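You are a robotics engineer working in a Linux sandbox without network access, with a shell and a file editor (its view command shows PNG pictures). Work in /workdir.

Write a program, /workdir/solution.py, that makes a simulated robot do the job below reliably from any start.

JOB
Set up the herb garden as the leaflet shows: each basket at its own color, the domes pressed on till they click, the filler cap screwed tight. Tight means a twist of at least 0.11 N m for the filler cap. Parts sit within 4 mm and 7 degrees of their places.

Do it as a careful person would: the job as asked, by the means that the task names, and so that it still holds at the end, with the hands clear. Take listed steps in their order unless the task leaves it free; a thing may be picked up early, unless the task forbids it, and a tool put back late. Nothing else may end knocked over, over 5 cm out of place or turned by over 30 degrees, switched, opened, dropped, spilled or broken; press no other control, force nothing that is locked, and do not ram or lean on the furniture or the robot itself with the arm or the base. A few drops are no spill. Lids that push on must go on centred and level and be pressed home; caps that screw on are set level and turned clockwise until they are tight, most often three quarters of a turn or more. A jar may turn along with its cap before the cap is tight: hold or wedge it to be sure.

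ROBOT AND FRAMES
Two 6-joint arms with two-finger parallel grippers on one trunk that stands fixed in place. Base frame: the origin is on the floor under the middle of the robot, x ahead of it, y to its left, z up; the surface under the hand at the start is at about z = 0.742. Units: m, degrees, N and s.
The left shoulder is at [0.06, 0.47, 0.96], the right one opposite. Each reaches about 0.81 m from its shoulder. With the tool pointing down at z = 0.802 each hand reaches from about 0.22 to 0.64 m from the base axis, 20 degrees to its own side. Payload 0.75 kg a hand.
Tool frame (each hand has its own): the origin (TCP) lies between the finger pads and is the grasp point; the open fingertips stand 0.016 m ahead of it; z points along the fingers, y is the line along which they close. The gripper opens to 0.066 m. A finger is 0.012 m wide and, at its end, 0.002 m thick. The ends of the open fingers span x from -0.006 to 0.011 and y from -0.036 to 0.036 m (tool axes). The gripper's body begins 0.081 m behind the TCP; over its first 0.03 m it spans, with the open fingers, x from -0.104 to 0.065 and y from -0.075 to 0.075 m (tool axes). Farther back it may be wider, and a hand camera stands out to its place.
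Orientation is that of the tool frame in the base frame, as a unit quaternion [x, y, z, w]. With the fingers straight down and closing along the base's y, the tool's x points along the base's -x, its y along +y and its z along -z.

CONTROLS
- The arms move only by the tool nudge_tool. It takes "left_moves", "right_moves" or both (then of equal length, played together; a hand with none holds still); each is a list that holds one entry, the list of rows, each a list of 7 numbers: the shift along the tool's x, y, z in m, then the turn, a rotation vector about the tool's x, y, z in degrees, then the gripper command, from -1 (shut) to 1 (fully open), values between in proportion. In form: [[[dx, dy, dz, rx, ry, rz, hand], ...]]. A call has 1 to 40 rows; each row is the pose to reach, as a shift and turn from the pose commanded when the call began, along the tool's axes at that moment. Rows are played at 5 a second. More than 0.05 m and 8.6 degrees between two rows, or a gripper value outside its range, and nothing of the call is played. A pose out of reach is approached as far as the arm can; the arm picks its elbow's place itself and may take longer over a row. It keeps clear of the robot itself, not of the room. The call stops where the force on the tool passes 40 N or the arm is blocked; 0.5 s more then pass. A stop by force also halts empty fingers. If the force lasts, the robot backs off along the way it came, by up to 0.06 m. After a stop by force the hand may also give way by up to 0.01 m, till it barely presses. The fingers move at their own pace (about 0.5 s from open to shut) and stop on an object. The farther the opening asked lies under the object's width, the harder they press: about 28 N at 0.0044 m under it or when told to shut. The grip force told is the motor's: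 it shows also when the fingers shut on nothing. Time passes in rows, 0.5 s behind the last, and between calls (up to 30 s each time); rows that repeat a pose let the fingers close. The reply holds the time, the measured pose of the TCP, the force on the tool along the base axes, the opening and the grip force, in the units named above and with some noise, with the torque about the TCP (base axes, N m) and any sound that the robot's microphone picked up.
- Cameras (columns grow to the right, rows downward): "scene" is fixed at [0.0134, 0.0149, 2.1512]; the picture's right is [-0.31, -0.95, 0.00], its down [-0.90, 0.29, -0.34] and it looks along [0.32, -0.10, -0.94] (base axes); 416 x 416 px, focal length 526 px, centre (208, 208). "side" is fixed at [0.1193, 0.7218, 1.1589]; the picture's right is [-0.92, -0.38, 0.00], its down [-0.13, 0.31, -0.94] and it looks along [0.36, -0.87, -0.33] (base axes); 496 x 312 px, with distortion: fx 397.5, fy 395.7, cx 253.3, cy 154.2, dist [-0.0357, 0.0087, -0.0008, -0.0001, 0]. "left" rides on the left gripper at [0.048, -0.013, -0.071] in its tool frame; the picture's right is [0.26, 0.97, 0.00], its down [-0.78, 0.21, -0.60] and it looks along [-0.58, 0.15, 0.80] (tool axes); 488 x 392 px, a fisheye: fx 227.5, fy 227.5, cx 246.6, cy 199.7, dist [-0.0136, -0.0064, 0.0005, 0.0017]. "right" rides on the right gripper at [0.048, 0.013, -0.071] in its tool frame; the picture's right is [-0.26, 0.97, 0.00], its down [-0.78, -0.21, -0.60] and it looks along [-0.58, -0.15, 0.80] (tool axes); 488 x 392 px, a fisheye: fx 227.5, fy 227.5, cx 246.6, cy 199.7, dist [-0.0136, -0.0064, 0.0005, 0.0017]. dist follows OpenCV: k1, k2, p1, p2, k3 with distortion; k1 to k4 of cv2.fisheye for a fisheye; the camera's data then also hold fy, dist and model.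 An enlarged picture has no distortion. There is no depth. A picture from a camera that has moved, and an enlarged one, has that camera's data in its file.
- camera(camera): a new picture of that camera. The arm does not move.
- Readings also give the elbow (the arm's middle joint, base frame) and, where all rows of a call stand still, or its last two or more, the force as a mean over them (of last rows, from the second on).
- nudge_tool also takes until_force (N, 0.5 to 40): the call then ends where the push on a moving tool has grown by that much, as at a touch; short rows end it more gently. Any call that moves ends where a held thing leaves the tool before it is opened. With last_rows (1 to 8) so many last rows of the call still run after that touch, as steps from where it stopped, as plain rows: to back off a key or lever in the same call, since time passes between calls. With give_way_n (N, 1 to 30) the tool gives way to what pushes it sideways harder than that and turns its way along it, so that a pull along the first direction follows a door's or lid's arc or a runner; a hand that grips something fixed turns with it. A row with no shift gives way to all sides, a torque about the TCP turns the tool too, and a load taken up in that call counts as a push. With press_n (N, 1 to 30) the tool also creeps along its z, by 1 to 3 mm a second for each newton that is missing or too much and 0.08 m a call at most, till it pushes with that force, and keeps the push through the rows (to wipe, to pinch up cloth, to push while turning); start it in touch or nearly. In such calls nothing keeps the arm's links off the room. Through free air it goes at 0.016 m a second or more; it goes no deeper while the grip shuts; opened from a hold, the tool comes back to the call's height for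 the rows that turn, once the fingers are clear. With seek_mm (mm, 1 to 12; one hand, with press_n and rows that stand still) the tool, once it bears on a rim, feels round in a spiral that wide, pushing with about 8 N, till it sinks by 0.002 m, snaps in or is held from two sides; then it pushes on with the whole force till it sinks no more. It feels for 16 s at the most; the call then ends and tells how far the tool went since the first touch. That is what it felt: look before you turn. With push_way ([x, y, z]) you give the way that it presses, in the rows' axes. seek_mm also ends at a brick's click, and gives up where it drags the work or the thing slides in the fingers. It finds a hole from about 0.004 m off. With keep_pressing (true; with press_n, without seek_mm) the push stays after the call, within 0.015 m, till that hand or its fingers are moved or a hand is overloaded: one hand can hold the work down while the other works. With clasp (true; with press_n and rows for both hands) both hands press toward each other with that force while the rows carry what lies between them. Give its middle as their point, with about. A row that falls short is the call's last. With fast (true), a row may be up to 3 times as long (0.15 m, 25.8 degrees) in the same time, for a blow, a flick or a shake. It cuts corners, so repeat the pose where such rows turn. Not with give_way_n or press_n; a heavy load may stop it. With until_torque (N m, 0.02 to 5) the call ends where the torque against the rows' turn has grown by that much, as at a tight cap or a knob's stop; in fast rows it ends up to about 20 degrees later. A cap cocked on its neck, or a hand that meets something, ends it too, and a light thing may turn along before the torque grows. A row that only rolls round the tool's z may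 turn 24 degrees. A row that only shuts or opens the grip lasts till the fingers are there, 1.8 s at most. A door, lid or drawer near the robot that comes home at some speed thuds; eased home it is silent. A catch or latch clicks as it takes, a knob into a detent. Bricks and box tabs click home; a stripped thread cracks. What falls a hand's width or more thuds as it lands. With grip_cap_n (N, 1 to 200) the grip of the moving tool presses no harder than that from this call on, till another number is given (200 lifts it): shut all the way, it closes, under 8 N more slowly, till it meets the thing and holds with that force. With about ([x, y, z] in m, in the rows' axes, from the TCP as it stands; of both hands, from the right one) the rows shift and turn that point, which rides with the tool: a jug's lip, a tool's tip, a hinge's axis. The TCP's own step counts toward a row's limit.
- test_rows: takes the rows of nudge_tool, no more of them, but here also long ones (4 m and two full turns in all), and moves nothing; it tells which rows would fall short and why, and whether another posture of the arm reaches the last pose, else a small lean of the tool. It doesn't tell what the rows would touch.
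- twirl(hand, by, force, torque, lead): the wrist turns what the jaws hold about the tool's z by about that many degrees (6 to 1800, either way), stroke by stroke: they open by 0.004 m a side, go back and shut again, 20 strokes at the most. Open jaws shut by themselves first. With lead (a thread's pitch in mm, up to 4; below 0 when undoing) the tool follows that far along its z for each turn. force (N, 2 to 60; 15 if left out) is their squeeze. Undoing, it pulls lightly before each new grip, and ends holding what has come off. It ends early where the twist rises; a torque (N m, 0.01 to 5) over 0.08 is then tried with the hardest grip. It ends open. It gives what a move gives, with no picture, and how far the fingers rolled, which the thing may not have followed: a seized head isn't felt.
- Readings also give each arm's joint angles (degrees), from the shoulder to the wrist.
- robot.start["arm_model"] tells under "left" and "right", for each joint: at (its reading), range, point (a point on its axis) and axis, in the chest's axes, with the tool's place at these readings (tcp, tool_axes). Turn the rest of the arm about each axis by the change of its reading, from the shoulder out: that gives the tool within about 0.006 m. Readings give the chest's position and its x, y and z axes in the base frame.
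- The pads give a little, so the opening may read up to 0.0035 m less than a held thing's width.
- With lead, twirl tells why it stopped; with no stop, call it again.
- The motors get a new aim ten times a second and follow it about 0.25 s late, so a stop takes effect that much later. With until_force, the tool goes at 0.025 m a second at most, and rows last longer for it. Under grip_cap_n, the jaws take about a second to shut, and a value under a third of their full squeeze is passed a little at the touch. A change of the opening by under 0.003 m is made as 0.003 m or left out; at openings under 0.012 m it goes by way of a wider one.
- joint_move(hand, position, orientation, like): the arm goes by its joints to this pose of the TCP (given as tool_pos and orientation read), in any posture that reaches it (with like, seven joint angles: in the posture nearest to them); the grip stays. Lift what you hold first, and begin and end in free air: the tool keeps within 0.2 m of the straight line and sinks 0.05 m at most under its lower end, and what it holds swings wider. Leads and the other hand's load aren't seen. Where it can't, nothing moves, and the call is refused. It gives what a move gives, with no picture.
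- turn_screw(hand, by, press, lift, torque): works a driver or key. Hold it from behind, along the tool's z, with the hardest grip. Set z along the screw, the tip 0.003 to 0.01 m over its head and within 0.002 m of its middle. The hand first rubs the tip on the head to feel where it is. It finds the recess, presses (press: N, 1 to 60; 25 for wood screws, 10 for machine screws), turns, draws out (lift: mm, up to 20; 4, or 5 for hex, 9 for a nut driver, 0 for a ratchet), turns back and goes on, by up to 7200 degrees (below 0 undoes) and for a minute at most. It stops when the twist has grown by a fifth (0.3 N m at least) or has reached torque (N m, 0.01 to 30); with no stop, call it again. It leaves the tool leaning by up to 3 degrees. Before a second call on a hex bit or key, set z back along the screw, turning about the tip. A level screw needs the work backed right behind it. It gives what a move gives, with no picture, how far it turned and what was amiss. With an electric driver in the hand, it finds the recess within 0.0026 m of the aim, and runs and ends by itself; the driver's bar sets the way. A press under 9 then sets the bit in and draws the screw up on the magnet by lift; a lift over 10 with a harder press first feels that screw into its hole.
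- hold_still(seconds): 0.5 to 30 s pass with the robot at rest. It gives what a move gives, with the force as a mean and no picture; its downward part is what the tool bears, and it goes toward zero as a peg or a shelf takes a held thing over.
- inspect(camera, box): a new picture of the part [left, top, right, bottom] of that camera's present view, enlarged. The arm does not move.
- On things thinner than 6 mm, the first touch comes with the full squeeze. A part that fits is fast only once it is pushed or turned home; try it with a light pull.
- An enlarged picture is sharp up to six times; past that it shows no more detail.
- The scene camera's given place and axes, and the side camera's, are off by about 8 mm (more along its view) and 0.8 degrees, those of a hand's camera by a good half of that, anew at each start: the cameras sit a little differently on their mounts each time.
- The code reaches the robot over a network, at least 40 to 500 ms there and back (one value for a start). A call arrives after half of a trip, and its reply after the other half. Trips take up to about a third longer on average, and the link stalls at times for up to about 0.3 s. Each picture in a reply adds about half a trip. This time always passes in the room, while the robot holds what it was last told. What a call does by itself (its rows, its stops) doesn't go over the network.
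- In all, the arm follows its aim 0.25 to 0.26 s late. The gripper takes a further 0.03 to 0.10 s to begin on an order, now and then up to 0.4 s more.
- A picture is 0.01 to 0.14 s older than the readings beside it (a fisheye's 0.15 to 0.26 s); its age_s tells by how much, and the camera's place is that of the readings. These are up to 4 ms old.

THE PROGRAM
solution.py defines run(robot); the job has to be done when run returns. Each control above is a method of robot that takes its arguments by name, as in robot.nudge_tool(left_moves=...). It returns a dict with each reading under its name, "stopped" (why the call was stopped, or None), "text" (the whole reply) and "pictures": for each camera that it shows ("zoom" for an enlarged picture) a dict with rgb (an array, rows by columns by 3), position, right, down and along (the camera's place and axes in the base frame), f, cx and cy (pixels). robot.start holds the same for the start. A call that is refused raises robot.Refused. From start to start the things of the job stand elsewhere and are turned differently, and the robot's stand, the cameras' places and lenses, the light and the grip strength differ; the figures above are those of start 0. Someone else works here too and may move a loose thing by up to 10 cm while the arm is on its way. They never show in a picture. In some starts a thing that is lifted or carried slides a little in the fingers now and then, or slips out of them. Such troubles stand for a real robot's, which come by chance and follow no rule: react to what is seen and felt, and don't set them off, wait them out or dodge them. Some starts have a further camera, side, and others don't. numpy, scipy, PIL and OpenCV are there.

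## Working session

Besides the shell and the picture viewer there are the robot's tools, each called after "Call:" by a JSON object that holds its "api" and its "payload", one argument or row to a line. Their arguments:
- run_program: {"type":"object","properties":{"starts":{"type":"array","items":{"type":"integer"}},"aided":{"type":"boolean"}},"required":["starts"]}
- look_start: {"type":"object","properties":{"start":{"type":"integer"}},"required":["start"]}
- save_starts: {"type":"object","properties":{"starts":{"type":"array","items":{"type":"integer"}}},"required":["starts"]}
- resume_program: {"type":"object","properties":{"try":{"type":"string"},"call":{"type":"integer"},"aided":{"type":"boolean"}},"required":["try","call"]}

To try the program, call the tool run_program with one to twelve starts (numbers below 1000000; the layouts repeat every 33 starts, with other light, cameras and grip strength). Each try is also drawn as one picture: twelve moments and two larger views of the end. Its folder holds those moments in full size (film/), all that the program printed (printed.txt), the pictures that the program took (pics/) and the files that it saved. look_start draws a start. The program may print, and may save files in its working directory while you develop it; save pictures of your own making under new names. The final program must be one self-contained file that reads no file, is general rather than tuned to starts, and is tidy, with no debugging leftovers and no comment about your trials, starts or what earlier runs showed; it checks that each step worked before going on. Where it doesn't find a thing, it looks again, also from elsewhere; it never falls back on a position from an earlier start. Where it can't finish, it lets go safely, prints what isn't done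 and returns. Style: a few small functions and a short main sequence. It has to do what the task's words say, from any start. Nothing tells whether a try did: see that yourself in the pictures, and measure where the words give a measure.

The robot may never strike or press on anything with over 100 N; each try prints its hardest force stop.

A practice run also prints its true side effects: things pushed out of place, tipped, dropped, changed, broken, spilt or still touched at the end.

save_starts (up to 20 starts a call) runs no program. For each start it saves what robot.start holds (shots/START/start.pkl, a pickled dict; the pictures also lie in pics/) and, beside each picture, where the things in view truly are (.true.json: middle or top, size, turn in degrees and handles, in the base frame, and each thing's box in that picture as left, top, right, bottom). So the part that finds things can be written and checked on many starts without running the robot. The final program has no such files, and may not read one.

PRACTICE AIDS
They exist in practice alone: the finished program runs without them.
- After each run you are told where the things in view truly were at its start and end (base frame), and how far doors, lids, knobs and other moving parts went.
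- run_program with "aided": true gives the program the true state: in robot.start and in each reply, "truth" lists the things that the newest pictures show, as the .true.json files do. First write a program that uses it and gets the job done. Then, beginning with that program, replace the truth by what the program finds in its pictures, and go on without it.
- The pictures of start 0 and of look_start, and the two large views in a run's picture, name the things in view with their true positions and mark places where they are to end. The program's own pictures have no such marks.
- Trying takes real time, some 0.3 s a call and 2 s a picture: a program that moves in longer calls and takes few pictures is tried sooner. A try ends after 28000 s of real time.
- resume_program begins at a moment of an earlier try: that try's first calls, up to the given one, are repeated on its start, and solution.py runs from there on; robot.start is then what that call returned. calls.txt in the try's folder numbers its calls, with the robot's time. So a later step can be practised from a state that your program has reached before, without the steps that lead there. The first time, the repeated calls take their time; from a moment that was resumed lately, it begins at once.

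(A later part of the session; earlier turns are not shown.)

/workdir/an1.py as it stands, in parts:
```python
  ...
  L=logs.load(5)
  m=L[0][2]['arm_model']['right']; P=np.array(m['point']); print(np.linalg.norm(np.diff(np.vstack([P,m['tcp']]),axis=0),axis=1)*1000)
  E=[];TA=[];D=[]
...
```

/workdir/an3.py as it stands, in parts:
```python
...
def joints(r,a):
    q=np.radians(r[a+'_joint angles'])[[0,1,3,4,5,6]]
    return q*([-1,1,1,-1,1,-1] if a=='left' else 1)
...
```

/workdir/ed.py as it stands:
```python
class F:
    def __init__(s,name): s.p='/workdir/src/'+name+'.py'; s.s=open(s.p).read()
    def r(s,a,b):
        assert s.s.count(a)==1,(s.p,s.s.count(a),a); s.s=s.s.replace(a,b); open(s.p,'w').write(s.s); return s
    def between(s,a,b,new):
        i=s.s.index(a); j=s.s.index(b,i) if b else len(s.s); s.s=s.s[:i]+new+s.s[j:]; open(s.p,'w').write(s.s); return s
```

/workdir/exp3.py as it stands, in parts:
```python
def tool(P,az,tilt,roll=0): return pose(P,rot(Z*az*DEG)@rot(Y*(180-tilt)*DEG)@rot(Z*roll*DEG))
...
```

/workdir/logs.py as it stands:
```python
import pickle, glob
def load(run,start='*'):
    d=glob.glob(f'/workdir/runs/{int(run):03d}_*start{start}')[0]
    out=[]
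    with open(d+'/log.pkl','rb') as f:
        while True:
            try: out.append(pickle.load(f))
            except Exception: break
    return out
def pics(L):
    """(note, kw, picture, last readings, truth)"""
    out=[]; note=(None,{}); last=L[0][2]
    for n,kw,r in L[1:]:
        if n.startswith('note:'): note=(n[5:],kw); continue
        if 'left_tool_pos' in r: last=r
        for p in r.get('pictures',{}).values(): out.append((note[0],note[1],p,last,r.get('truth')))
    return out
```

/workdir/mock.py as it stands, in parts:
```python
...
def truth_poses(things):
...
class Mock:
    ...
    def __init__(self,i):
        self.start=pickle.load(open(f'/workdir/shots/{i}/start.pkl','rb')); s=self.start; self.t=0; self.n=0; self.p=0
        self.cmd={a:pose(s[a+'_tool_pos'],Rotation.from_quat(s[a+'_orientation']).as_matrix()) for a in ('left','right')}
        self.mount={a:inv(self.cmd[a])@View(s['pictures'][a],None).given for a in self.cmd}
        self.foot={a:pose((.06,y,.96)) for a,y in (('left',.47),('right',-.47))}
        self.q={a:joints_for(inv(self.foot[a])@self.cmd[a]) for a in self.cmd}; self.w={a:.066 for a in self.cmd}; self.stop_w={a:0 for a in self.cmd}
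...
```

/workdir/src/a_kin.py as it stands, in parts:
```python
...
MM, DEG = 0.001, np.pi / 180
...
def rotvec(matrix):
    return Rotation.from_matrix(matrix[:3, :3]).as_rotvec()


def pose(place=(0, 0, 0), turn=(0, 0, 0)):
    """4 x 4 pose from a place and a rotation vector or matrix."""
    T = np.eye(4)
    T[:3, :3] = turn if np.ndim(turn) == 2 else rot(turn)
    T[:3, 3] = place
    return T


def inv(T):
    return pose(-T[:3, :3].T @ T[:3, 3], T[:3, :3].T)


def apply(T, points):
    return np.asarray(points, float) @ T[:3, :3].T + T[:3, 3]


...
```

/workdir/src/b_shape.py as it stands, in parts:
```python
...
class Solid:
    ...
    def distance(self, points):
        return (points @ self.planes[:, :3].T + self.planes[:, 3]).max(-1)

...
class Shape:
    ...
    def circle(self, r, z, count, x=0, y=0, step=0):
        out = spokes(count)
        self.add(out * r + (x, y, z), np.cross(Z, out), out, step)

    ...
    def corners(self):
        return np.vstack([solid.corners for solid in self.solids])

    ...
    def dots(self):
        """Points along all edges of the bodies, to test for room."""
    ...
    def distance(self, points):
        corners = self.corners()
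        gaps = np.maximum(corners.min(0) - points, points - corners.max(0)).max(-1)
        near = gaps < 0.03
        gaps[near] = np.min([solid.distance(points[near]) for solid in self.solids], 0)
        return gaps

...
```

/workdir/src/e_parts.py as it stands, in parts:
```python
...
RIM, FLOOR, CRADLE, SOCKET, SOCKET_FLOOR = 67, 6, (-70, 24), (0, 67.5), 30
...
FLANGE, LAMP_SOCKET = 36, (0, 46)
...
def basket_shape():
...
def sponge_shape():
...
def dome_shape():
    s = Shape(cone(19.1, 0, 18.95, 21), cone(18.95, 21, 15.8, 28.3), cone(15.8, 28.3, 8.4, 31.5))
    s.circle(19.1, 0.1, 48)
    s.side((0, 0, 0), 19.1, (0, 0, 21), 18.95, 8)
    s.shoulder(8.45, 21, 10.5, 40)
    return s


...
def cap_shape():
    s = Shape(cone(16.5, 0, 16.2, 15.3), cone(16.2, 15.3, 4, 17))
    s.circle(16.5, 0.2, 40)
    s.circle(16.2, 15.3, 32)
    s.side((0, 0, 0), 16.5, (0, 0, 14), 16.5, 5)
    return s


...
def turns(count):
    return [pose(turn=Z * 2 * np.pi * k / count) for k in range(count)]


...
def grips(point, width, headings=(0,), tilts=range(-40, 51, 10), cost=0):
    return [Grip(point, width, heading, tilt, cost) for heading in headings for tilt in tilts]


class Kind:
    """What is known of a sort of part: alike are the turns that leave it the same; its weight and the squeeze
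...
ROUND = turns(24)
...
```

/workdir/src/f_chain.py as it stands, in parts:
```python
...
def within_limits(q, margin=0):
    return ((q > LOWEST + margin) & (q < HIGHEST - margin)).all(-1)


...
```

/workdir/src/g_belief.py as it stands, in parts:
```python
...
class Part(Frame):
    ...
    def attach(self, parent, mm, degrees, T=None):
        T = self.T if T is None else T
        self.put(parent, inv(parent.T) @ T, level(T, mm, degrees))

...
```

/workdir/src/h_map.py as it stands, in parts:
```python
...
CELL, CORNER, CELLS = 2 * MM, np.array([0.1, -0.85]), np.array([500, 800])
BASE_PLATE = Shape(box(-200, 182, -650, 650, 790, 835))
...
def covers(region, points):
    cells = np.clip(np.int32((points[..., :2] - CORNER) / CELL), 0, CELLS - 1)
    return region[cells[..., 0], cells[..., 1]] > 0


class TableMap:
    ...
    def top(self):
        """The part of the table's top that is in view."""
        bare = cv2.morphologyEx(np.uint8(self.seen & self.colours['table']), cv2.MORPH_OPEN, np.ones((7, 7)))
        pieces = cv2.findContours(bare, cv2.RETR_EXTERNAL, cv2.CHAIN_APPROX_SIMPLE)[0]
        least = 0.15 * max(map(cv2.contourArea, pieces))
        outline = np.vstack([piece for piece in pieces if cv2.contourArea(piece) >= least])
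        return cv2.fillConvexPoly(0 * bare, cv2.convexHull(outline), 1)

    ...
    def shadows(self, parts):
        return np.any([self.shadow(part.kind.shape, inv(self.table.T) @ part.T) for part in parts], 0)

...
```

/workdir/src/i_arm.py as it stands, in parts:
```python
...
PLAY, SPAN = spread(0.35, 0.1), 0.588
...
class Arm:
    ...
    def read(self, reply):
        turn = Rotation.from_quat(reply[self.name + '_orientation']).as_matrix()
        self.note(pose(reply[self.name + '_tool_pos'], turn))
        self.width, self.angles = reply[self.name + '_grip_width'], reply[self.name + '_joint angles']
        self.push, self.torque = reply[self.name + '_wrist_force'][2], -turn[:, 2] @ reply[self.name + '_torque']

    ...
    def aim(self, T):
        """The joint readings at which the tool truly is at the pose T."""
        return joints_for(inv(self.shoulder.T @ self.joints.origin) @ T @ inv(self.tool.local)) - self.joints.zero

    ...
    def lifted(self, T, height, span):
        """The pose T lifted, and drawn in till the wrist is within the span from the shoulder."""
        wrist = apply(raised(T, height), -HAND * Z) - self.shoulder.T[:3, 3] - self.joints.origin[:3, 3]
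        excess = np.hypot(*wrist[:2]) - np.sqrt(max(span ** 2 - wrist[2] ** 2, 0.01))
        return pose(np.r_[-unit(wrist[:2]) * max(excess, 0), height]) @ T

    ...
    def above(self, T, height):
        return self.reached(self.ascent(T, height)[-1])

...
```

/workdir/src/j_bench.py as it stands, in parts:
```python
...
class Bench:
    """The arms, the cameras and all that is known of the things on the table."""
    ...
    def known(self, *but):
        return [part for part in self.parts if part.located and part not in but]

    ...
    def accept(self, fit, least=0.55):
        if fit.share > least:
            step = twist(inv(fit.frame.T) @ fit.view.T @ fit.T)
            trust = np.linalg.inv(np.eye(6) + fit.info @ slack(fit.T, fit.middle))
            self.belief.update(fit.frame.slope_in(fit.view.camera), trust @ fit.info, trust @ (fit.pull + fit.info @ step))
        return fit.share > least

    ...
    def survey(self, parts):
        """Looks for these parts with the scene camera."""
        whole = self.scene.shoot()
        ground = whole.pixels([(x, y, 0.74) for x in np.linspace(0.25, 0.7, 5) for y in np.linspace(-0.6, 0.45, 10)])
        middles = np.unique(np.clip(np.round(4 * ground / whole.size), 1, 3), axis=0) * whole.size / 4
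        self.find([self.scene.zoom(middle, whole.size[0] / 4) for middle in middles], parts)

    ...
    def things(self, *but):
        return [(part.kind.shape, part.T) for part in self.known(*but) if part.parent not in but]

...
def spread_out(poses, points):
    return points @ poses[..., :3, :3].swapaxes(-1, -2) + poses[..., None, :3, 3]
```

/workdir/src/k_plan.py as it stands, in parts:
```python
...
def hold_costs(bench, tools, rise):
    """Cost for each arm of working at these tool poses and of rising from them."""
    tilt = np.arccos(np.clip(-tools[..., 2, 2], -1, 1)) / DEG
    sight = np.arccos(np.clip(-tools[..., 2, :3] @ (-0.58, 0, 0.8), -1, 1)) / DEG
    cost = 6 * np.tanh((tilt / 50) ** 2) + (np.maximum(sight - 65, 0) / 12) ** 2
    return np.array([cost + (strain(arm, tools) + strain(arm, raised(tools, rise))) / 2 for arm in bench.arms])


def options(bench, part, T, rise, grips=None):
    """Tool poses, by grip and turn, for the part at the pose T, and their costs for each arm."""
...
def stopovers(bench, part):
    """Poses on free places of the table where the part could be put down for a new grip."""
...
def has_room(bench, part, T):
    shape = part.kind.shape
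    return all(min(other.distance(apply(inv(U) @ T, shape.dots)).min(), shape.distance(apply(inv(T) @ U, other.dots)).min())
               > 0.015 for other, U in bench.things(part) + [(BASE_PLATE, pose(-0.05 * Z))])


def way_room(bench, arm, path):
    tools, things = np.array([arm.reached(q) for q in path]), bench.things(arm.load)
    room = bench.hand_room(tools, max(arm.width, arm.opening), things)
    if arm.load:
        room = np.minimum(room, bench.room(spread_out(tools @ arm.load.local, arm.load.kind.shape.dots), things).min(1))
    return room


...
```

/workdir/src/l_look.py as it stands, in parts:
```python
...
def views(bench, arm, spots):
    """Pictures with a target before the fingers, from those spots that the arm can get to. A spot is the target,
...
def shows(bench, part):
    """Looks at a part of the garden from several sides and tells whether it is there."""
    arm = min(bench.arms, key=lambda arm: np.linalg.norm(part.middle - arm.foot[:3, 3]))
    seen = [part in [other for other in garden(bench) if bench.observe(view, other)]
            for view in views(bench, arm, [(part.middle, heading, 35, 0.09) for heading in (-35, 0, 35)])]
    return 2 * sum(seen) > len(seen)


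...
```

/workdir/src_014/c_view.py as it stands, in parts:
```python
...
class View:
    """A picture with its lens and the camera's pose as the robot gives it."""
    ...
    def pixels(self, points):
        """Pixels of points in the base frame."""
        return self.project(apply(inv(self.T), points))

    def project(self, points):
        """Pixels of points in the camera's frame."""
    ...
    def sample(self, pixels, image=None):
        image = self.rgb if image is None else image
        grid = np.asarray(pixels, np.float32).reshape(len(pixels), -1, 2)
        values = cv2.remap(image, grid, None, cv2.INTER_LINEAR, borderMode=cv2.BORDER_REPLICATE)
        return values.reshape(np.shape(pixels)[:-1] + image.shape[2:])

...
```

```bash
cd /workdir && cat > mock_patch.py <<'E'
Bench.orient=lambda s,v,p: True
Bench.observe=lambda s,v,p: True
EXTRA=pickle.load(open('/workdir/extra.pkl','rb'))
def _survey(b,parts):
    rng=np.random.default_rng(LAYOUT); b.table.local=pose(TR['tank'][0][2,3]*Z); E=EXTRA[LAYOUT]; b.top=np.unpackbits(E['top']).reshape(b.top.shape)
    t=TR['tank'][0]; TR['leaflet']=list(E['leaflet']) or [pose(t[:3,3]+(.19,0,0),-Z*np.pi/2)]; TR['dome']=list(E['dome'])
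    for p in parts:
        if TR.get(p.name): T=TR[p.name].pop()
        else:
            while True:
                T=pose((rng.uniform(.25,.62),rng.uniform(0,.45),t[2,3]))
                if has_room(b,p,T) and all(has_room(b,p,T@pose(d)) for d in .02*np.array([X,-X,Y,-Y])): break
        p.attach(b.table,1,1,T)
Bench.survey=_survey
label_colours=lambda b:('green','yellow','blue','purple','orange')
_plan=plan
def plan(b,p,g):
    t=time.time(); r=_plan(b,p,g); R.stop_w[r[0].name]=r[1].width; T=p.T@r[2]; a=np.arctan2(-T[2,0],-T[2,2])/DEG
    if abs(a)>15 or r[3] is not None: print('%s %s%.0f%s'%(p.name[:4],r[0].name[0].upper(),a,'' if r[3] is None else ' STOP'),end='|')
    return r
def find_again(b,p,s): p.attach(s.holder,1,1,s.T); b.link.clicks=1
def free_hands(b): [setattr(a,'load',None) for a in b.arms]
_bs=best_stroke
def best_stroke(b,c):
    r=_bs(b,c); T=c.T@r[1][0]; print('STROKE %s%.0f x%d'%(r[0].name[0].upper(),np.arctan2(-T[2,0],-T[2,2])/DEG,15*len(r[1])-15),end='|'); return r
_tc=stroke
def stroke(a,c,h,s): f=_tc(a,c,h,s); c.local[2,3]=max(c.local[2,3]-(len(h)-1)*MM/8,.0107); return f+[c.local[2,3]<.0108]*2
_line=Arm.line
def line(a,T,push=None):
    _line(a,T,push)
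    if push and push>10: a.link.clicks=1
Arm.line=line
_travel=travel
def travel(b,arm,goal):
    try: _travel(b,arm,goal)
    except Trouble as t:
        if os.environ.get('DBG'):
            print('\nNOWAY',arm.name,arm.tool.T[:3,3],arm.joints.read/DEG,goal[:3,3],arm.aim(goal)/DEG,'load',arm.load and arm.load.name, 'room',way_room(b,arm,[arm.joints.read,arm.aim(goal)])/MM)
            for h in (0,.03,.06,.1,.15,.2,.3): print(h,arm.aim(arm.above(goal,h))/DEG,arm.aim(arm.above(arm.tool.T,h))/DEG)
        raise
E
(python3 mock.py $(seq 0 16) > v/m1.txt 2>&1 &  python3 mock.py $(seq 17 32) > v/m2.txt 2>&1; wait); cat v/m1.txt v/m2.txt | cut -c1-260
```

```text
deck: no grip reaches both the part and its place
STROKE R0 x210|dome L30|dome L0 STOP|dome R20|dome L20 STOP|dome R30|dome L20 STOP|dome R30|dome L-40 STOP|dome R20|post R0 STOP|post R20|layout 0 t 942 calls 354 pics 203 cpu 10
pump R10 STOP|deck L-20|STROKE R20 x180|gree R0 STOP|blue R20|spon R40|dome L20|dome L10 STOP|post R30|lamp R0 STOP|layout 1 t 970 calls 364 pics 207 cpu 14
pump R20 STOP|deck: no grip reaches both the part and its place
STROKE R0 x210|gree R30|spon R30|spon R20|spon R20|dome L20|dome L30|dome L-0 STOP|post R0 STOP|post R20|lamp R10 STOP|lamp R-20|layout 2 t 915 calls 346 pics 198 cpu 15
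deck L-30|fill R30|STROKE L-0 x210|blue R20|purp R-30|oran R0 STOP|spon R30|spon R20|dome L-20|dome L30|dome L-0 STOP|dome L-0 STOP|post R-40|lamp R-20|layout 3 t 958 calls 351 pics 201 cpu 13
pump R-20|deck R50|STROKE R0 x210|gree R-20|spon R30|spon R20|dome L20|dome L-30|dome L0 STOP|dome L10 STOP|dome L-40 STOP|post R0 STOP|post R20|lamp R20|layout 4 t 930 calls 354 pics 206 cpu 12
pump R0 STOP|pump L20|deck L-40|STROKE R20 x210|gree R-40|spon L30|spon L20|dome L20|dome L20|dome L30|dome L-0 STOP|post R0 STOP|post R20|lamp R20|layout 5 t 931 calls 349 pics 201 cpu 11
deck R-30|STROKE R-20 x210|spon R30|dome L-20|dome L-0 STOP|dome L0 STOP|dome L30 STOP|post R0 STOP|post R20|layout 6 t 932 calls 358 pics 206 cpu 15
pump: no grip reaches both the part and its place
deck L-20|STROKE R-0 x210|gree R-30|spon L30|spon L20|dome L-20|dome L-40|post R0 STOP|post R20|layout 7 t 857 calls 320 pics 183 cpu 9
pump: no grip reaches both the part and its place
deck: no grip reaches both the part and its place
fill R0 STOP|fill L20|STROKE L30 x120|yell R30|blue R40|purp L30|oran L-20|spon L30|spon L30|spon L-40|spon R30|dome L-20|dome L30|dome L-40|dome L0 STOP|dome R30|dome L0 STOP|post R0 STOP|lamp R0 STOP|lamp L-40|layout 8 t 996 calls 354 pics 197 cpu 14
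pump R20|deck R20|STROKE R-20 x210|spon R30|spon R20|dome L0 STOP|dome R20|dome L10 STOP|dome R20|dome L-40 STOP|dome R20|dome R-20|dome R30|post R30|layout 9 t 894 calls 346 pics 201 cpu 10
deck R30|STROKE R-20 x210|purple basket: no grip reaches both the part and its place
dome L20|dome L30|dome L10 STOP|dome L20 STOP|dome L10 STOP|post R-40 STOP|post R20|layout 10 t 921 calls 346 pics 198 cpu 21
pump R0 STOP|deck L-20|fill R-40|STROKE L40 x60|gree R0 STOP|blue R0 STOP|purp L20|oran R-30|spon R20 STOP|spon R30 STOP|spon L30|spon R-30|dome L20|dome: no grip reaches both the part and its place
post R0 STOP|post L30|lamp R-20 STOP|layout 11 t 1090 calls 402 pics 218 cpu 17
deck R30|STROKE R-20 x210|spon L20|spon R30|dome L20|dome L30|dome L0 STOP|dome L20 STOP|dome L0 STOP|post R0 STOP|post R20|layout 12 t 943 calls 358 pics 206 cpu 16
deck R-30|STROKE R-20 x210|spon R30|dome L-20|dome L-30|dome L20 STOP|dome L-0 STOP|dome L30 STOP|post R-20 STOP|post R20|layout 13 t 951 calls 359 pics 206 cpu 17
deck R20|fill R-20|STROKE R20 x150|oran R-20|spon R20|dome L-30|dome L0 STOP|dome L0 STOP|dome L0 STOP|dome L10 STOP|post R-40|layout 14 t 947 calls 359 pics 207 cpu 15
pump R0 STOP|fill R30|STROKE R30 x90|gree L-30|blue R30|purp L20|oran R20|sponge: no grip reaches both the part and its place
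spon R20|spon R20|dome L20|dome L-30|post R0 STOP|post L30|lamp R20 STOP|lamp L-20|layout 15 t 941 calls 355 pics 197 cpu 12
deck R20|STROKE R-0 x210|spon R30|dome L-40|dome L20 STOP|dome L20 STOP|dome L-40 STOP|dome L20 STOP|post R0 STOP|post R20|layout 16 t 978 calls 368 pics 211 cpu 16
pump R-20|deck R-30|STROKE R-0 x210|gree R-20|spon R30|dome L20|dome L-40|dome L20 STOP|dome: no grip reaches both the part and its place
post R0 STOP|post R20|layout 17 t 841 calls 318 pics 187 cpu 11
pump R0 STOP|pump R-20|deck R30|STROKE R-0 x210|gree R20|sponge: no grip reaches both the part and its place
spon R-30|dome L-40|dome L0 STOP|dome L-40 STOP|dome R30|dome L30 STOP|post R0 STOP|post R20|lamp R10 STOP|lamp R-20|layout 18 t 959 calls 362 pics 208 cpu 15
deck: no grip reaches both the part and its place
STROKE R-0 x210|dome L20|dome L30|dome L10 STOP|dome L20 STOP|post R-30 STOP|post R20|layout 19 t 886 calls 334 pics 193 cpu 16
pump R0 STOP|deck: no grip reaches both the part and its place
fill R20|STROKE R20 x150|gree R10 STOP|blue R20|spon L20|spon R30|spon R20|dome L20|dome L-30|post R0 STOP|post L20|lamp R20 STOP|layout 20 t 928 calls 351 pics 199 cpu 15
pump R0 STOP|pump L40|deck: no grip reaches both the part and its place
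fill R-20|STROKE R20 x180|gree R-40|yell R20|spon L20|spon L30|spon R20|spon R20|dome L20|dome L-0 STOP|dome R20|dome L-0 STOP|dome L20 STOP|post R0 STOP|post R20|lamp R-20|layout 21 t 988 calls 364 pics 204 cpu 13
pump R0 STOP|pump L20|deck L-30|STROKE R-0 x210|gree R-20|dome L-20|dome L-0 STOP|dome L-0 STOP|post R0 STOP|post R20|layout 22 t 953 calls 358 pics 206 cpu 15
deck R20|STROKE R-0 x210|spon L20|spon R30|dome L20|dome L30|dome L0 STOP|dome L-0 STOP|post R0 STOP|post R20|layout 23 t 911 calls 347 pics 200 cpu 14
deck L50|STROKE R-0 x210|spon R30|spon R20|dome L20|dome L30|dome L30 STOP|dome L10 STOP|post R-10 STOP|post R20|layout 24 t 930 calls 347 pics 200 cpu 16
pump R0 STOP|pump L20|deck: no grip reaches both the part and its place
STROKE R0 x210|gree R0 STOP|yell L20|blue R20|spon L20|spon R20|dome L20|dome L-20|dome L30|dome R20|post R0 STOP|post L30|lamp R20|layout 25 t 904 calls 338 pics 193 cpu 13
pump R20|deck R-30|deck: there is no free way
STROKE R-0 x210|gree R20|spon L20|spon L30|dome L30|dome L-0 STOP|dome L-0 STOP|post R0 STOP|post R20|layout 26 t 896 calls 341 pics 196 cpu 17
pump R30 STOP|pump R20|deck L0 STOP|deck R20|STROKE R-0 x210|gree R20|dome L20|dome L30|dome L-0 STOP|dome L-0 STOP|post R40|layout 27 t 949 calls 360 pics 208 cpu 19
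deck L-40|deck: there is no free way
fill R20|STROKE L30 x150|yell R20|blue R20|purp R-20|oran L20|spon L30|spon R-20|spon R-20|spon R20|dome L30|dome L0 STOP|dome R20|dome L0 STOP|dome R20|dome L0 STOP|post R20|lamp R20|layout 28 t 967 calls 349 pics 197 cpu 14
pump R0 STOP|deck L-20|fill R-20|STROKE R20 x150|gree R0 STOP|blue R-20|spon R-30|dome L20|dome L20|dome L30|post R0 STOP|post L30|lamp R-20|layout 29 t 939 calls 352 pics 202 cpu 11
pump R-30|deck L0 STOP|deck L-30|fill R20|STROKE R20 x150|gree R-20|yell L20|spon R20|dome L30|dome L0 STOP|dome L0 STOP|post R0 STOP|post R20|lamp R20|layout 30 t 981 calls 362 pics 207 cpu 17
deck R30|STROKE R-20 x210|spon R20|dome L20|dome L30|dome L10 STOP|dome: no grip reaches both the part and its place
dome L20 STOP|post R-10 STOP|post R20|layout 31 t 854 calls 327 pics 191 cpu 12
pump R10 STOP|deck L-30|fill R-20|STROKE R30 x90|gree R20 STOP|blue R30|purp R-20|spon L30|spon L20|spon R20|dome L-20|dome L-30|dome L0 STOP|post R20|lamp: no grip reaches both the part and its place
layout 32 t 937 calls 351 pics 196 cpu 9
```

```bash
cd /workdir && cat > diag.py <<'E'
"""diag.py layout:part ... : why the planner fails"""
import mock; from mock import *
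G=vars(mock); exec(open('/workdir/mock_patch.py').read(),G)
def setup(i,name,skip=0):
    R=G['R']=Mock(i); G['TR']=truth_poses(lay.things(i)); G['LAYOUT']=i
    b=Bench(R); b.survey(b.parts)
    for part,seat,f in G['steps'](b):
        if part.name.startswith(name) and part.parent is not seat.holder: yield b,part,seat
        part.attach(seat.holder,1,1,seat.T)
if __name__=='__main__':
  for a in sys.argv[1:]:
    i,name=a.split(':')
    for b,part,seat in setup(int(i),name):
        try: G['_plan'](b,part,seat.T); continue
        except Trouble: pass
        print(a,part.T[:2,3],round(rotvec(part.T)[2]/DEG),'->',seat.T[:2,3],round(rotvec(seat.T)[2]/DEG))
        f=lambda c:' '.join(''.join('.' if np.isinf(v) else str(min(int(v/2),9)) for v in r) for r in c)
        for T,rise in ((part.T,.03),(seat.T,part.kind.depth+.01)):
            tools,c=options(b,part,T,rise); print('   ',f(c.min(2)),' reach only',f(hold_costs(b,tools,rise).min(2)))
        S=stopovers(b,part); print('    stopovers',len(S),'free of 300:',sum(has_room(b,part,T) for T in S[::len(S)//300+1]))
E
python3 diag.py 0:deck 2:deck 8:deck 19:deck 20:deck 21:deck 25:deck 7:pump 8:pump 10:purp 11:dome 15:spon 17:dome 18:spon 31:dome 32:lamp
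```

```text
0:deck [0.38 0.16] -94 -> [ 0.49 -0.16] -95
    1100000124110000012. ....................  reach only 1100000124110000012. ....................
    .................... 110000.......0000124  reach only .................... 110000.......0000124
    stopovers 1962 free of 300: 2
2:deck [0.24 0.21] -79 -> [ 0.45 -0.04] -81
    22..1.........2..... ....................  reach only 110000.2..22.000.... ....................
    .......124213....... 1101...........10124  reach only .......124113....... 1101...........10124
    stopovers 5188 free of 300: 0
8:deck [0.38 0.37] -88 -> [0.56 0.01] 76
    11000001241100000124 ....................  reach only 11000001241100000124 ....................
    .................... .......32422........  reach only .................... .......32412........
    stopovers 5414 free of 300: 3
19:deck [0.28 0.24] -98 -> [ 0.46 -0.13] -83
    11000001242100000124 ....................  reach only 11000001241100000124 ....................
    .................... 110000.......1000124  reach only .................... 110000.......0000124
    stopovers 7894 free of 300: 5
20:deck [0.25 0.22] -74 -> [0.45 0.03] -82
    21001..........1.... ....................  reach only 110000....2..100.... ....................
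    .....101242100...... 22...............224  reach only .....101241100...... 22...............224
    stopovers 5713 free of 300: 0
21:deck [0.36 0.25] -85 -> [ 0.52 -0.06] -89
    11000001242100000124 ....................  reach only 11000001241100000124 ....................
    .................... 21...............124  reach only .................... 11...............124
    stopovers 5558 free of 300: 5
25:deck [0.29 0.26] 93 -> [ 0.48 -0.02] -111
    ...0001......0002... ....................  reach only 211000012.110000112. ....................
    .................... 210.............0124  reach only .................... 210.............0124
    stopovers 6454 free of 300: 4
7:pump [ 0.56 -0.01] 132 -> [0.46 0.05] -93
    .................... ....................  reach only .................22. .......12...........
    .10000013........... ....................  reach only 11000001241100000124 ..........11.....124
    stopovers 3842 free of 300: 61
8:pump [ 0.3 -0.4] 30 -> [ 0.52 -0.05] 76
    .................... 110000012411000.....  reach only .................... 110000012411000.....
    .................... ....................  reach only .........4.......... 111...11242101.20124
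    stopovers 7300 free of 300: 46
10:purp [ 0.2  -0.22] 81 -> [ 0.38 -0.2 ] -102
    .......... ..........  reach only 2.......24 1100000124
    .........6 2100000124  reach only .........5 1100000124
    stopovers 485 free of 300: 118
11:dome [0.7  0.03] 0 -> [0.55 0.01] -79
    .......... ..........  reach only .......... ..........
    33.....33. 22.....235  reach only 11.....124 21.....224
    stopovers 450 free of 300: 140
15:spon [ 0.63 -0.01] -118 -> [0.47 0.07] -77
    .......... ..........  reach only .......... .........5
    2211111235 33.....235  reach only 1100100124 12.....124
    stopovers 427 free of 300: 129
17:dome [0.6  0.03] 0 -> [ 0.44 -0.21] -95
    .......... ..........  reach only 2.......24 ..........
    .......... 2110001135  reach only .......... 1100000124
    stopovers 548 free of 300: 174
18:spon [ 0.68 -0.08] -72 -> [ 0.53 -0.05] -87
    .......... ..........  reach only .......... .........5
    3.......35 322...1235  reach only 2.......24 111...0124
    stopovers 469 free of 300: 166
31:dome [0.7  0.11] 0 -> [ 0.42 -0.19] -93
    .......... ..........  reach only .......... ..........
    .......... 2100000124  reach only .......... 1100000124
    stopovers 462 free of 300: 120
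32:lamp [ 0.73 -0.24] -102 -> [0.53 0.03] -81
    .................................................................... ....................................................................  reach only .................................................................... ....................................................................
    .........................5.................3............2235221..... .........................6..........3.............45................  reach only .........................4.................2............1124110..... .........................5..........2.............34................
    stopovers 4542 free of 300: 105
```

```bash
cd /workdir && cat > maps.py <<'E'
from mock import *
ims=[]
for i in map(int,sys.argv[1:]):
    R=Mock(i); b=Bench(R); v=View(R.start['pictures']['scene'],b.scene)
    g=np.indices((290,480)).transpose(1,2,0); P=np.dstack([.85-.0025*g[...,0],.55-.0025*g[...,1],0*g[...,0]+.76])
    im=np.ascontiguousarray(v.sample(v.pixels(P)).astype(np.uint8))
    for y in (.47,-.47):
        for r in (.59,.73): cv2.circle(im,(int((.55-y)/.0025),int(.79/.0025)),int(r/.0025),(255,0,0),1)
    cv2.putText(im,str(i),(5,25),0,.9,(255,255,0),2); ims.append(im)
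while len(ims)%3: ims.append(0*im)
cv2.imwrite('v/a.png',np.vstack([np.hstack(ims[k:k+3]) for k in range(0,len(ims),3)])[...,::-1])
print([(j['range']) for j in R.start['arm_model']['left']['joints']] if isinstance(R.start['arm_model']['left'],dict) and 'joints' in R.start['arm_model']['left'] else R.start['arm_model']['left'])
E
python3 maps.py 0 2 7 8 10 11 15 18 20 21 31 32
```

```text
{'at': [31.39, -9.48, 0.0, 108.49, 0.13, 81.82, 31.31], 'range': [[-175.0, 175.0], [-104.0, 70.0], [0.0, 0.0], [2.0, 178.0], [-175.0, 175.0], [-105.0, 126.0], [-175.0, 175.0]], 'point': [[0.06, 0.47, -0.0481], [0.06, 0.47, 0.0], [0.06, 0.47, 0.0], [0.068, 0.4651, 0.3057], [0.2366, 0.3623, 0.2744], [0.3209, 0.3108, 0.2587], [0.3195, 0.3114, 0.154]], 'axis': [[0.0, 0.0, -1.0], [0.5208, 0.8537, 0.0], [0.0, 0.0, 0.0], [0.5208, 0.8537, 0.0], [-0.8431, 0.5144, 0.1567], [0.5205, 0.8538, -0.0023], [0.0136, -0.0056, 0.9999]], 'slides': [False, False, False, False, False, False, False], 'tcp': [0.3183, 0.3119, 0.059], 'tool_axes': [[-0.9999, 0.0002, 0.0128], [0.0002, 1.0, 0.0056], [-0.0128, 0.0056, -0.9999]]}
```

View /workdir/v/a.png

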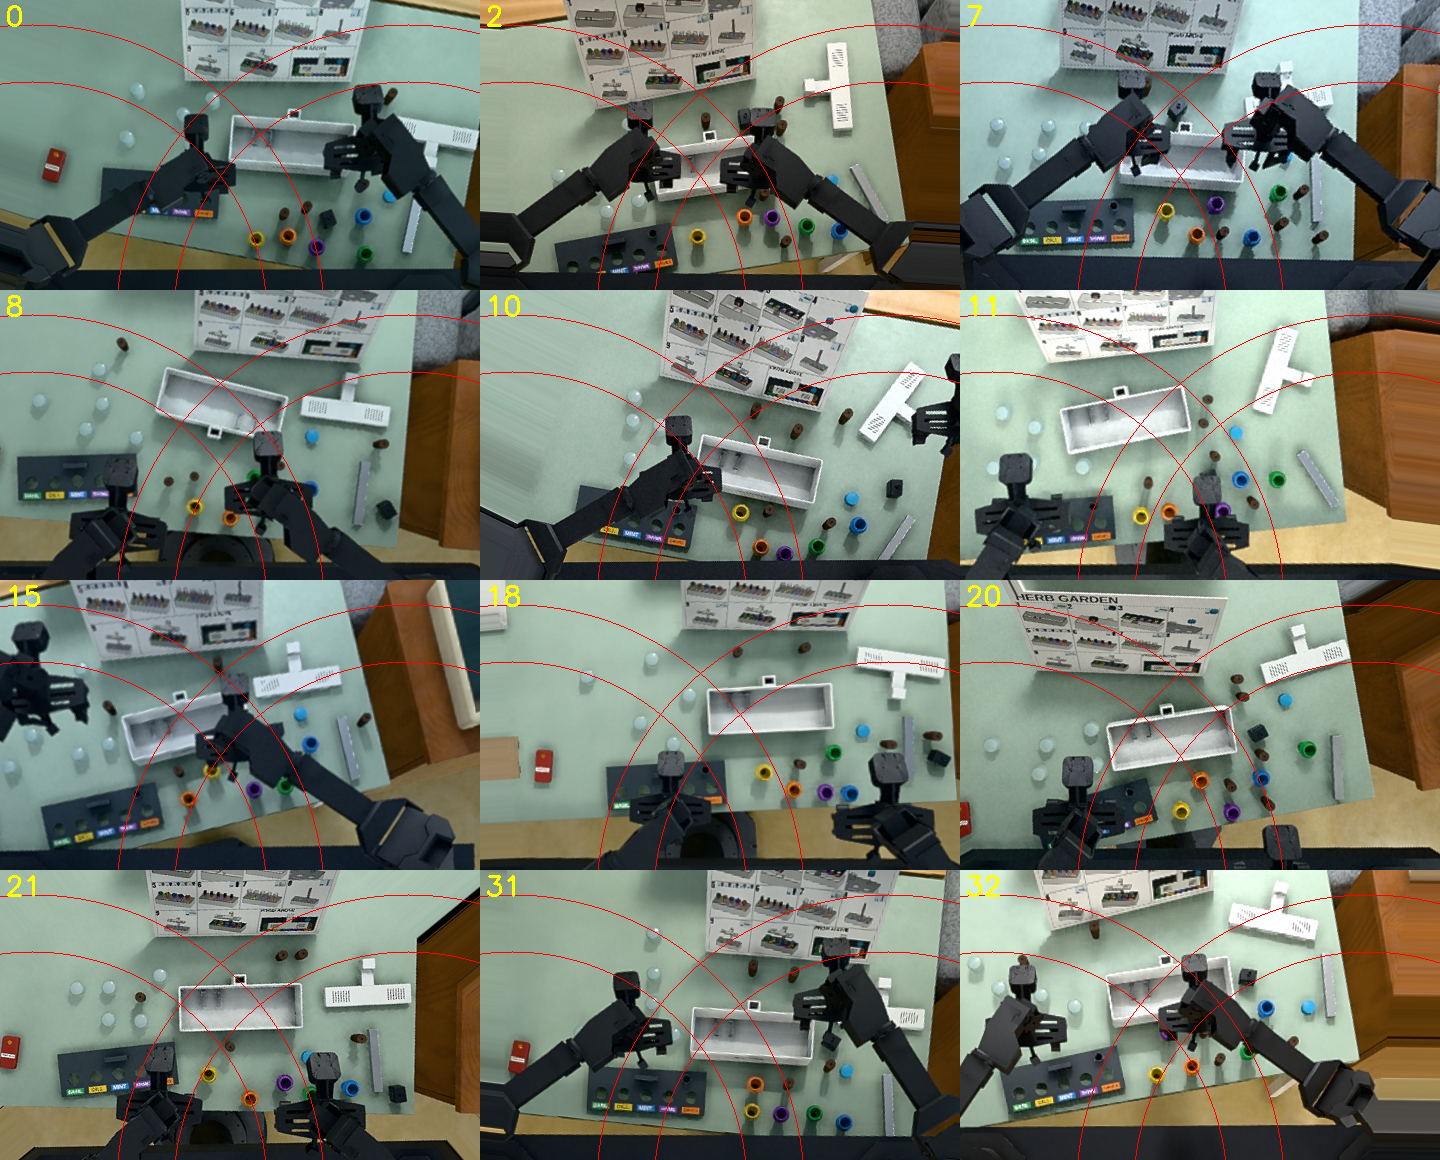

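```bash
cd /workdir
python3 - <<'E'
from ed import F
e=F('e_parts')
e.r('''ROUND = turns(24)
''','''ROUND, FAR = turns(24), range(20, 61, 5)
''')
e.r('''grips((0, 0, 24), 30), weight=0.6, depth=8,
            feet''','''grips((0, 0, 24), 30)
            + grips((0, 0, 38), 10, range(0, 180, 30), range(0, 51, 10), 3), weight=0.6, depth=8,
            feet''')
e.between("CAP = Kind","POST = Kind",'''CAP = Kind(cap_shape(), ROUND, grips((0, 0, 8), 33), squeeze=18, depth=3, rests=(0 * X, 90 * X))
BASKET = Kind(basket_shape(), ROUND, grips((0, 0, 45), 31) + grips((0, 0, 46), 31, tilts=FAR, cost=2),
              squeeze=15, depth=FLANGE, play=2, rests=(0 * X, 76.6 * X))
SPONGE = Kind(sponge_shape(), ROUND, grips((0, 0, 47), 24) + grips((-2, 0, 51), 24, tilts=FAR, cost=3),
              squeeze=6, depth=47, play=2.5, rests=(0 * X, 86 * X))
DOME = Kind(dome_shape(), ROUND, grips((0, 0, 14), 37.5) + grips((-1, 0, 17), 37.5, tilts=FAR, cost=3),
            squeeze=10, depth=11, play=1.2, rests=(0 * X, 90 * X))
''')
k=F('k_plan')
k.r("(shoulder < 66) & (elbow > 33)","(shoulder < 69) & (elbow > 25)")
k.r('''            + (forearm / 100) ** 2''','''            + (np.maximum(shoulder - 63, 0) / 3) ** 2 + (forearm / 100) ** 2''')
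k.between("def stopovers(","def plan(",'''def stopovers(bench, part):
    """Poses where the part could be put down for a new grip: on the table, the deck also on the tank's rim."""
    inside = cv2.erode(bench.top * ~bench.clutter, np.ones((21, 21)))
    poses = [T @ part.kind.rests[0] for T in turns(1 if part.kind.round else 16)]
    places = np.array([pose((x, y, 0)) for x in np.arange(0.24, 0.62, 0.025) for y in np.arange(-0.5, 0.45, 0.025)])
    poses = (places[:, None] @ poses).reshape(-1, 4, 4)
    poses = list(bench.table.T @ poses[covers(inside, spread_out(poses, 0.8 * part.kind.shape.dots[::7])).all(1)])
    if part is bench.deck:
        poses += [bench.tank.T @ pose((e * x * MM, 0, RIM * MM)) for e in (-1, 1) for x in range(20, 111, 15)]
    return np.array(poses)


''')
k.r('''> 0.015 for other, U in bench.things(part) + [(BASE_PLATE, pose(-0.05 * Z))])''','''> 0.012 for other, U in things)''').r('''    shape = part.kind.shape
    return all(''','''    shape, things = part.kind.shape, bench.things(part) + [(BASE_PLATE, pose(-0.05 * Z))]
    if T[2, 3] > bench.table.T[2, 3] + 0.05:
        return True
    return all(''')
j=F('j_bench')
j.r("BASE_PLATE.distance(points) - 0.01","BASE_PLATE.distance(points) - 0.005")
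j.r("self.parts, self.top = [], np.zeros(CELLS, np.uint8)","self.parts, self.top, self.clutter = [], np.zeros(CELLS, np.uint8), np.zeros(CELLS, bool)")
j.r('''        for fit in fits:
            self.accept(fit, 0)
''','''        if views[0].camera is self.scene:
            self.clutter = chart.clutter(self.known())
        for fit in fits:
            self.accept(fit, 0)
''')
F('h_map').r('''    def cells(''','''    def clutter(self, parts):
        """Where something else than the bare table or these parts shows."""
        return ndimage.binary_opening(self.seen & ~self.bare & ~self.shadows(parts), np.ones((9, 9)))

    def cells(''')
F('i_arm').r("poses = [self.lifted(T, h, SPAN) for h","poses = [self.lifted(T, h, max(SPAN, 0.603 - h / 3)) for h").r("within_limits(path, 3 * DEG)","within_limits(path, DEG)")
E
python3 diag.py 0:deck 2:deck 8:deck 19:deck 20:deck 21:deck 25:deck 7:pump 8:pump 10:purp 15:spon 17:dome 18:spon 31:dome 32:lamp; DBG=1 python3 mock.py 26 28 | grep -A7 NOWAY | cut -c1-220
```

```text
25:deck [0.29 0.26] 93 -> [ 0.48 -0.02] -111
    ..1000024..200001... ....................  reach only 211000012.110000112. ....................
    .................... 2103............0124  reach only .................... 2103............0124
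    stopovers 6128 free of 300: 4
7:pump [ 0.56 -0.01] 132 -> [0.46 0.05] -93
    ...................................... ......................................  reach only .................22................... .......12.............................
    .10000013...........223322312212222235 ........6.........................5..3  reach only 11000001241100000124000000000000000000 4.......55113....124..............3..2
    stopovers 4327 free of 300: 76
15:spon [ 0.63 -0.01] -118 -> [0.47 0.07] -77
    ................... ...................  reach only .........6......567 .........5.....5567
    2211111235233445678 33.....235.54445679  reach only 1100100124001123456 12.....124.31123456
    stopovers 452 free of 300: 142
18:spon [ 0.68 -0.08] -72 -> [ 0.53 -0.05] -87
    ................... ...................  reach only ................... .........5.....4567
    3.......35...545678 322...1235333445678  reach only 2.......24...223456 111...0124001123456
    stopovers 503 free of 300: 180
32:lamp [ 0.73 -0.24] -102 -> [0.53 0.03] -81
    .................................................................... ....................................................................  reach only .................................................................... ....................................................................
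    .........................55................3............2235221..... .........................6..........3.............45................  reach only .........................44................2............1124110..... .........................5..........2.............34................
    stopovers 4596 free of 300: 98
NOWAY right [0.27 0.15 0.81] [ 66.13  55.39  53.54  23.28  47.82 -48.05] [ 0.47 -0.07  0.86] [ 35.39  40.94  71.72  32.2   57.88 -79.8 ] load deck room [-4.53 26.3 ]
0 [ 35.39  40.94  71.72  32.2   57.88 -79.8 ] [ 66.13  55.39  53.54  23.28  47.82 -48.05]
0.03 [ 35.39  38.65  69.83  30.92  61.45 -77.26] [ 66.13  52.9   52.45  22.1   51.13 -46.23]
0.06 [ 35.39  36.78  67.23  29.79  65.3  -74.74] [ 66.13  50.89  50.45  20.99  54.85 -44.39]
0.1 [ 35.39  35.04  62.52  28.53  70.94 -71.35] [ 66.13  49.09  46.15  19.65  60.58 -41.88]
0.15 [ 35.39  34.36  54.11  27.38  78.96 -66.95] [ 66.13  47.67  39.27  18.36  68.43 -38.89]
0.2 [ 35.39  36.31  41.07  26.84  88.85 -61.87] [ 66.13  42.49  39.27  17.8   73.35 -37.19]
0.3 [ 35.39  25.63  39.27  27.28  99.97 -56.19] [ 66.13  31.45  39.27  17.13  83.89 -33.81]
--
NOWAY left [0.27 0.15 0.8 ] [-62.24  46.7   77.24  11.39  94.55  14.66] [ 0.49 -0.07  0.85] [ -48.37   53.18   53.67  -18.37   35.75 -152.05] load deck room [ 0.67 26.3 ]
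0 [ -48.37   53.18   53.67  -18.37   35.75 -152.05] [-62.24  46.7   77.24  11.39  94.55  14.66]
0.03 [ -48.37   51.     51.98  -16.85   39.44 -153.97] [-62.24  43.42  77.04  11.46  97.96  15.36]
0.06 [ -48.37   49.33   49.33  -15.49   43.59 -155.78] [-62.24  40.46  76.22  11.59 101.66  16.12]
0.1 [ -48.37   48.12   43.94  -13.91   49.97 -158.08] [-62.24  37.07  74.15  11.88 107.01  17.27]
0.15 [ -48.37   45.51   39.27  -12.67   57.07 -160.16] [-62.24  33.85  69.87  12.48 114.34  18.96]
0.2 [ -48.37   40.25   39.27  -12.01   62.2  -161.46] [-62.24  31.96  63.43  13.49 122.46  21.08]
0.3 [ -48.37   28.95   39.27  -11.08   73.28 -163.9 ] [-62.24  31.71  61.11  13.9  124.95  21.81]
```

```bash
cd /workdir && cat > t.py <<'E'
from mock import *
import logs
best=[]
for run,st in ((14,0),(14,1),(14,2),(14,4),(14,5)):
    for n,(name,kw,r) in enumerate(logs.load(run,st)):
        for c,p in (r.get('pictures') or {}).items():
            if c in('left','right') and p['position'][0]>.25: best.append((p['along'][0]+2*(p['position'][2]-.9)+p['position'][0],run,st,n,p))
    best=sorted(best,key=lambda b:b[0])[:30]
S=[pickle.load(open(f'shots/{i}/start.pkl','rb'))['pictures'].get('side') for i in range(33)]
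print([(i,np.round(p['position'],2).tolist()) for i,p in enumerate(S) if p and p['position'][0]>.3])
ims=[]
for _,run,st,n,p in best[::10]:
    v=View(p,None); im=cv2.resize(np.uint8(v.rgb**.7*5.2),None,fx=1.3,fy=1.3); print(run,st,n,np.round(p['position'],2))
    for z,col in((.835,(255,0,0)),(.79,(0,255,0))):
        for q in v.project(apply(inv(v.given),[(.182,y,z) for y in np.arange(-.6,.6,.03)])): cv2.circle(im,tuple(np.int32(q*1.3)),1,col,-1)
    ims.append(im)
cv2.imwrite('v/a.png',np.hstack(ims)[...,::-1])
E
python3 t.py
```

```text
[(10, [0.33, 0.73, 1.22]), (13, [0.36, 0.74, 1.18]), (14, [0.87, -0.94, 1.18]), (17, [0.35, 1.12, 1.41]), (32, [0.45, -0.88, 1.29])]
14 0 149 [0.3  0.16 0.85]
14 4 809 [ 0.45 -0.01  0.86]
14 1 114 [0.33 0.23 0.85]
```

View /workdir/v/a.png

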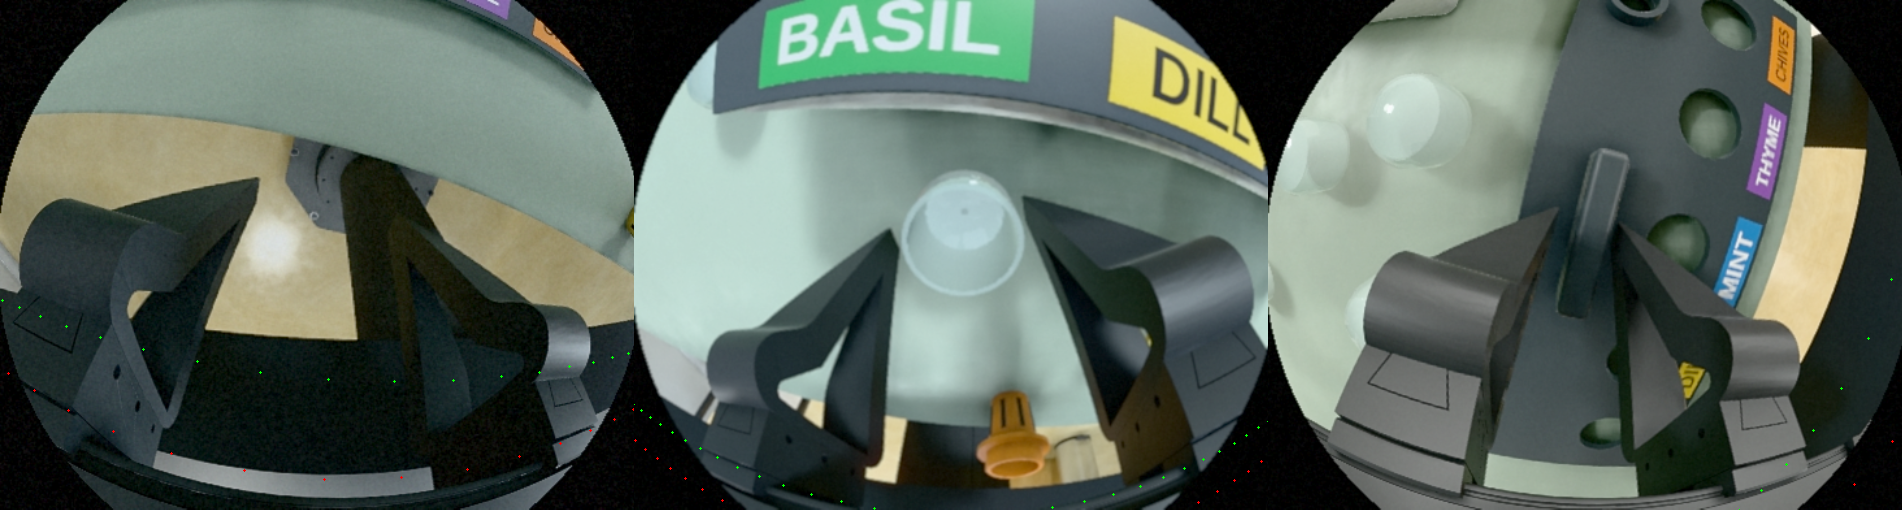

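```bash
cd /workdir && cat > t.py <<'E'
from diag import *
for i in range(33):
    R=G['R']=Mock(i); G['TR']=truth_poses(lay.things(i)); G['LAYOUT']=i
    b=Bench(R); b.survey(b.parts)
    o=[(p.name,round(apply(p.T,p.kind.shape.corners())[:,0].min()/MM)) for p in b.parts]
    o=[x for x in o if x[1]<200]
    if o: print(i,b.table.T[2,3],o)
print(sorted(set(round(truth_poses(lay.things(i))['tank'][0][2,3],3) for i in range(33))))
print(set((t['name'],tuple(t['size'])) for i in range(33) for t in lay.things(i) if 'pod' not in t['name']))
E
python3 t.py | sed 's/np.float64//g'
```

```text
0 0.742 [('green basket', 198)]
2 0.734 [('deck', 154)]
10 0.745 [('post', 156), ('green basket', 195), ('orange basket', 195), ('purple basket', 177)]
13 0.743 [('post', 176)]
14 0.741 [('orange basket', 179), ('purple basket', 190)]
15 0.742 [('deck', 182)]
19 0.736 [('post', 166)]
20 0.731 [('deck', 154)]
23 0.742 [('deck', 168)]
26 0.733 [('deck', 155)]
27 0.736 [('deck', 172)]
28 0.732 [('deck', 165)]
30 0.74 [('deck', 164)]
31 0.73 [('post', 184), ('blue basket', 196)]
[(0.73), (0.731), (0.732), (0.733), (0.734), (0.736), (0.737), (0.738), (0.74), (0.741), (0.742), (0.743), (0.744), (0.745), (0.746), (0.747), (0.748), (0.749)]
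{('herb garden deck', (0.3, 0.11, 0.031)), ('grow lamp', (0.22, 0.117, 0.031)), ('herb garden tank', (0.3, 0.135, 0.066)), ('lamp post', (0.022, 0.016, 0.16)), ('filler cap', (0.033, 0.033, 0.017)), ('peat sponge', (0.024, 0.024, 0.056)), ('garden pump', (0.04, 0.03, 0.046))}
```

```bash
cd /workdir && cat > t.py <<'E'
from mock import *
import logs
ims=[]
P=[logs.load(14,st)[n][2]['pictures'] for st,n in ((0,149),(4,809))]; P=[list(p.values())[0] for p in P]
P+=[pickle.load(open(f'shots/{i}/start.pkl','rb'))['pictures']['side'] for i in (14,32,10)]
for p in P:
    v=View(p,None); g=np.indices((130,1400)).transpose(1,2,0); pts=np.dstack([0*g[...,0]+.182,.7-.001*g[...,1],.86-.001*g[...,0]])
    im=np.ascontiguousarray(np.uint8(v.sample(v.project(apply(inv(v.given),pts)))**.5*15.9))
    for r in range(0,130,10): im[r,::20]=(255,0,0) if r!=70 else (0,255,0)
    ims.append(im); print(np.round(p['position'],3))
p=P[2]; v=View(p,None); c=v.project(apply(inv(v.given),[.15,-.5,.8])).astype(int); a=cv2.resize(np.uint8(v.rgb[max(c[1]-50,0):c[1]+40,max(c[0]-80,0):c[0]+95]**.5*15.9),(700,360),interpolation=cv2.INTER_CUBIC)
p=P[3]; v=View(p,None); b=cv2.resize(np.uint8(v.rgb[150:,:310]**.5*15.9),(700,360),interpolation=cv2.INTER_CUBIC)
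cv2.imwrite('v/a.png',np.vstack(ims+[np.hstack([a,b])])[...,::-1])
E
python3 t.py
```

```text
[0.3  0.16 0.85]
[ 0.45 -0.01  0.86]
[ 0.87 -0.94  1.18]
[ 0.45 -0.88  1.29]
[0.33 0.73 1.22]
```

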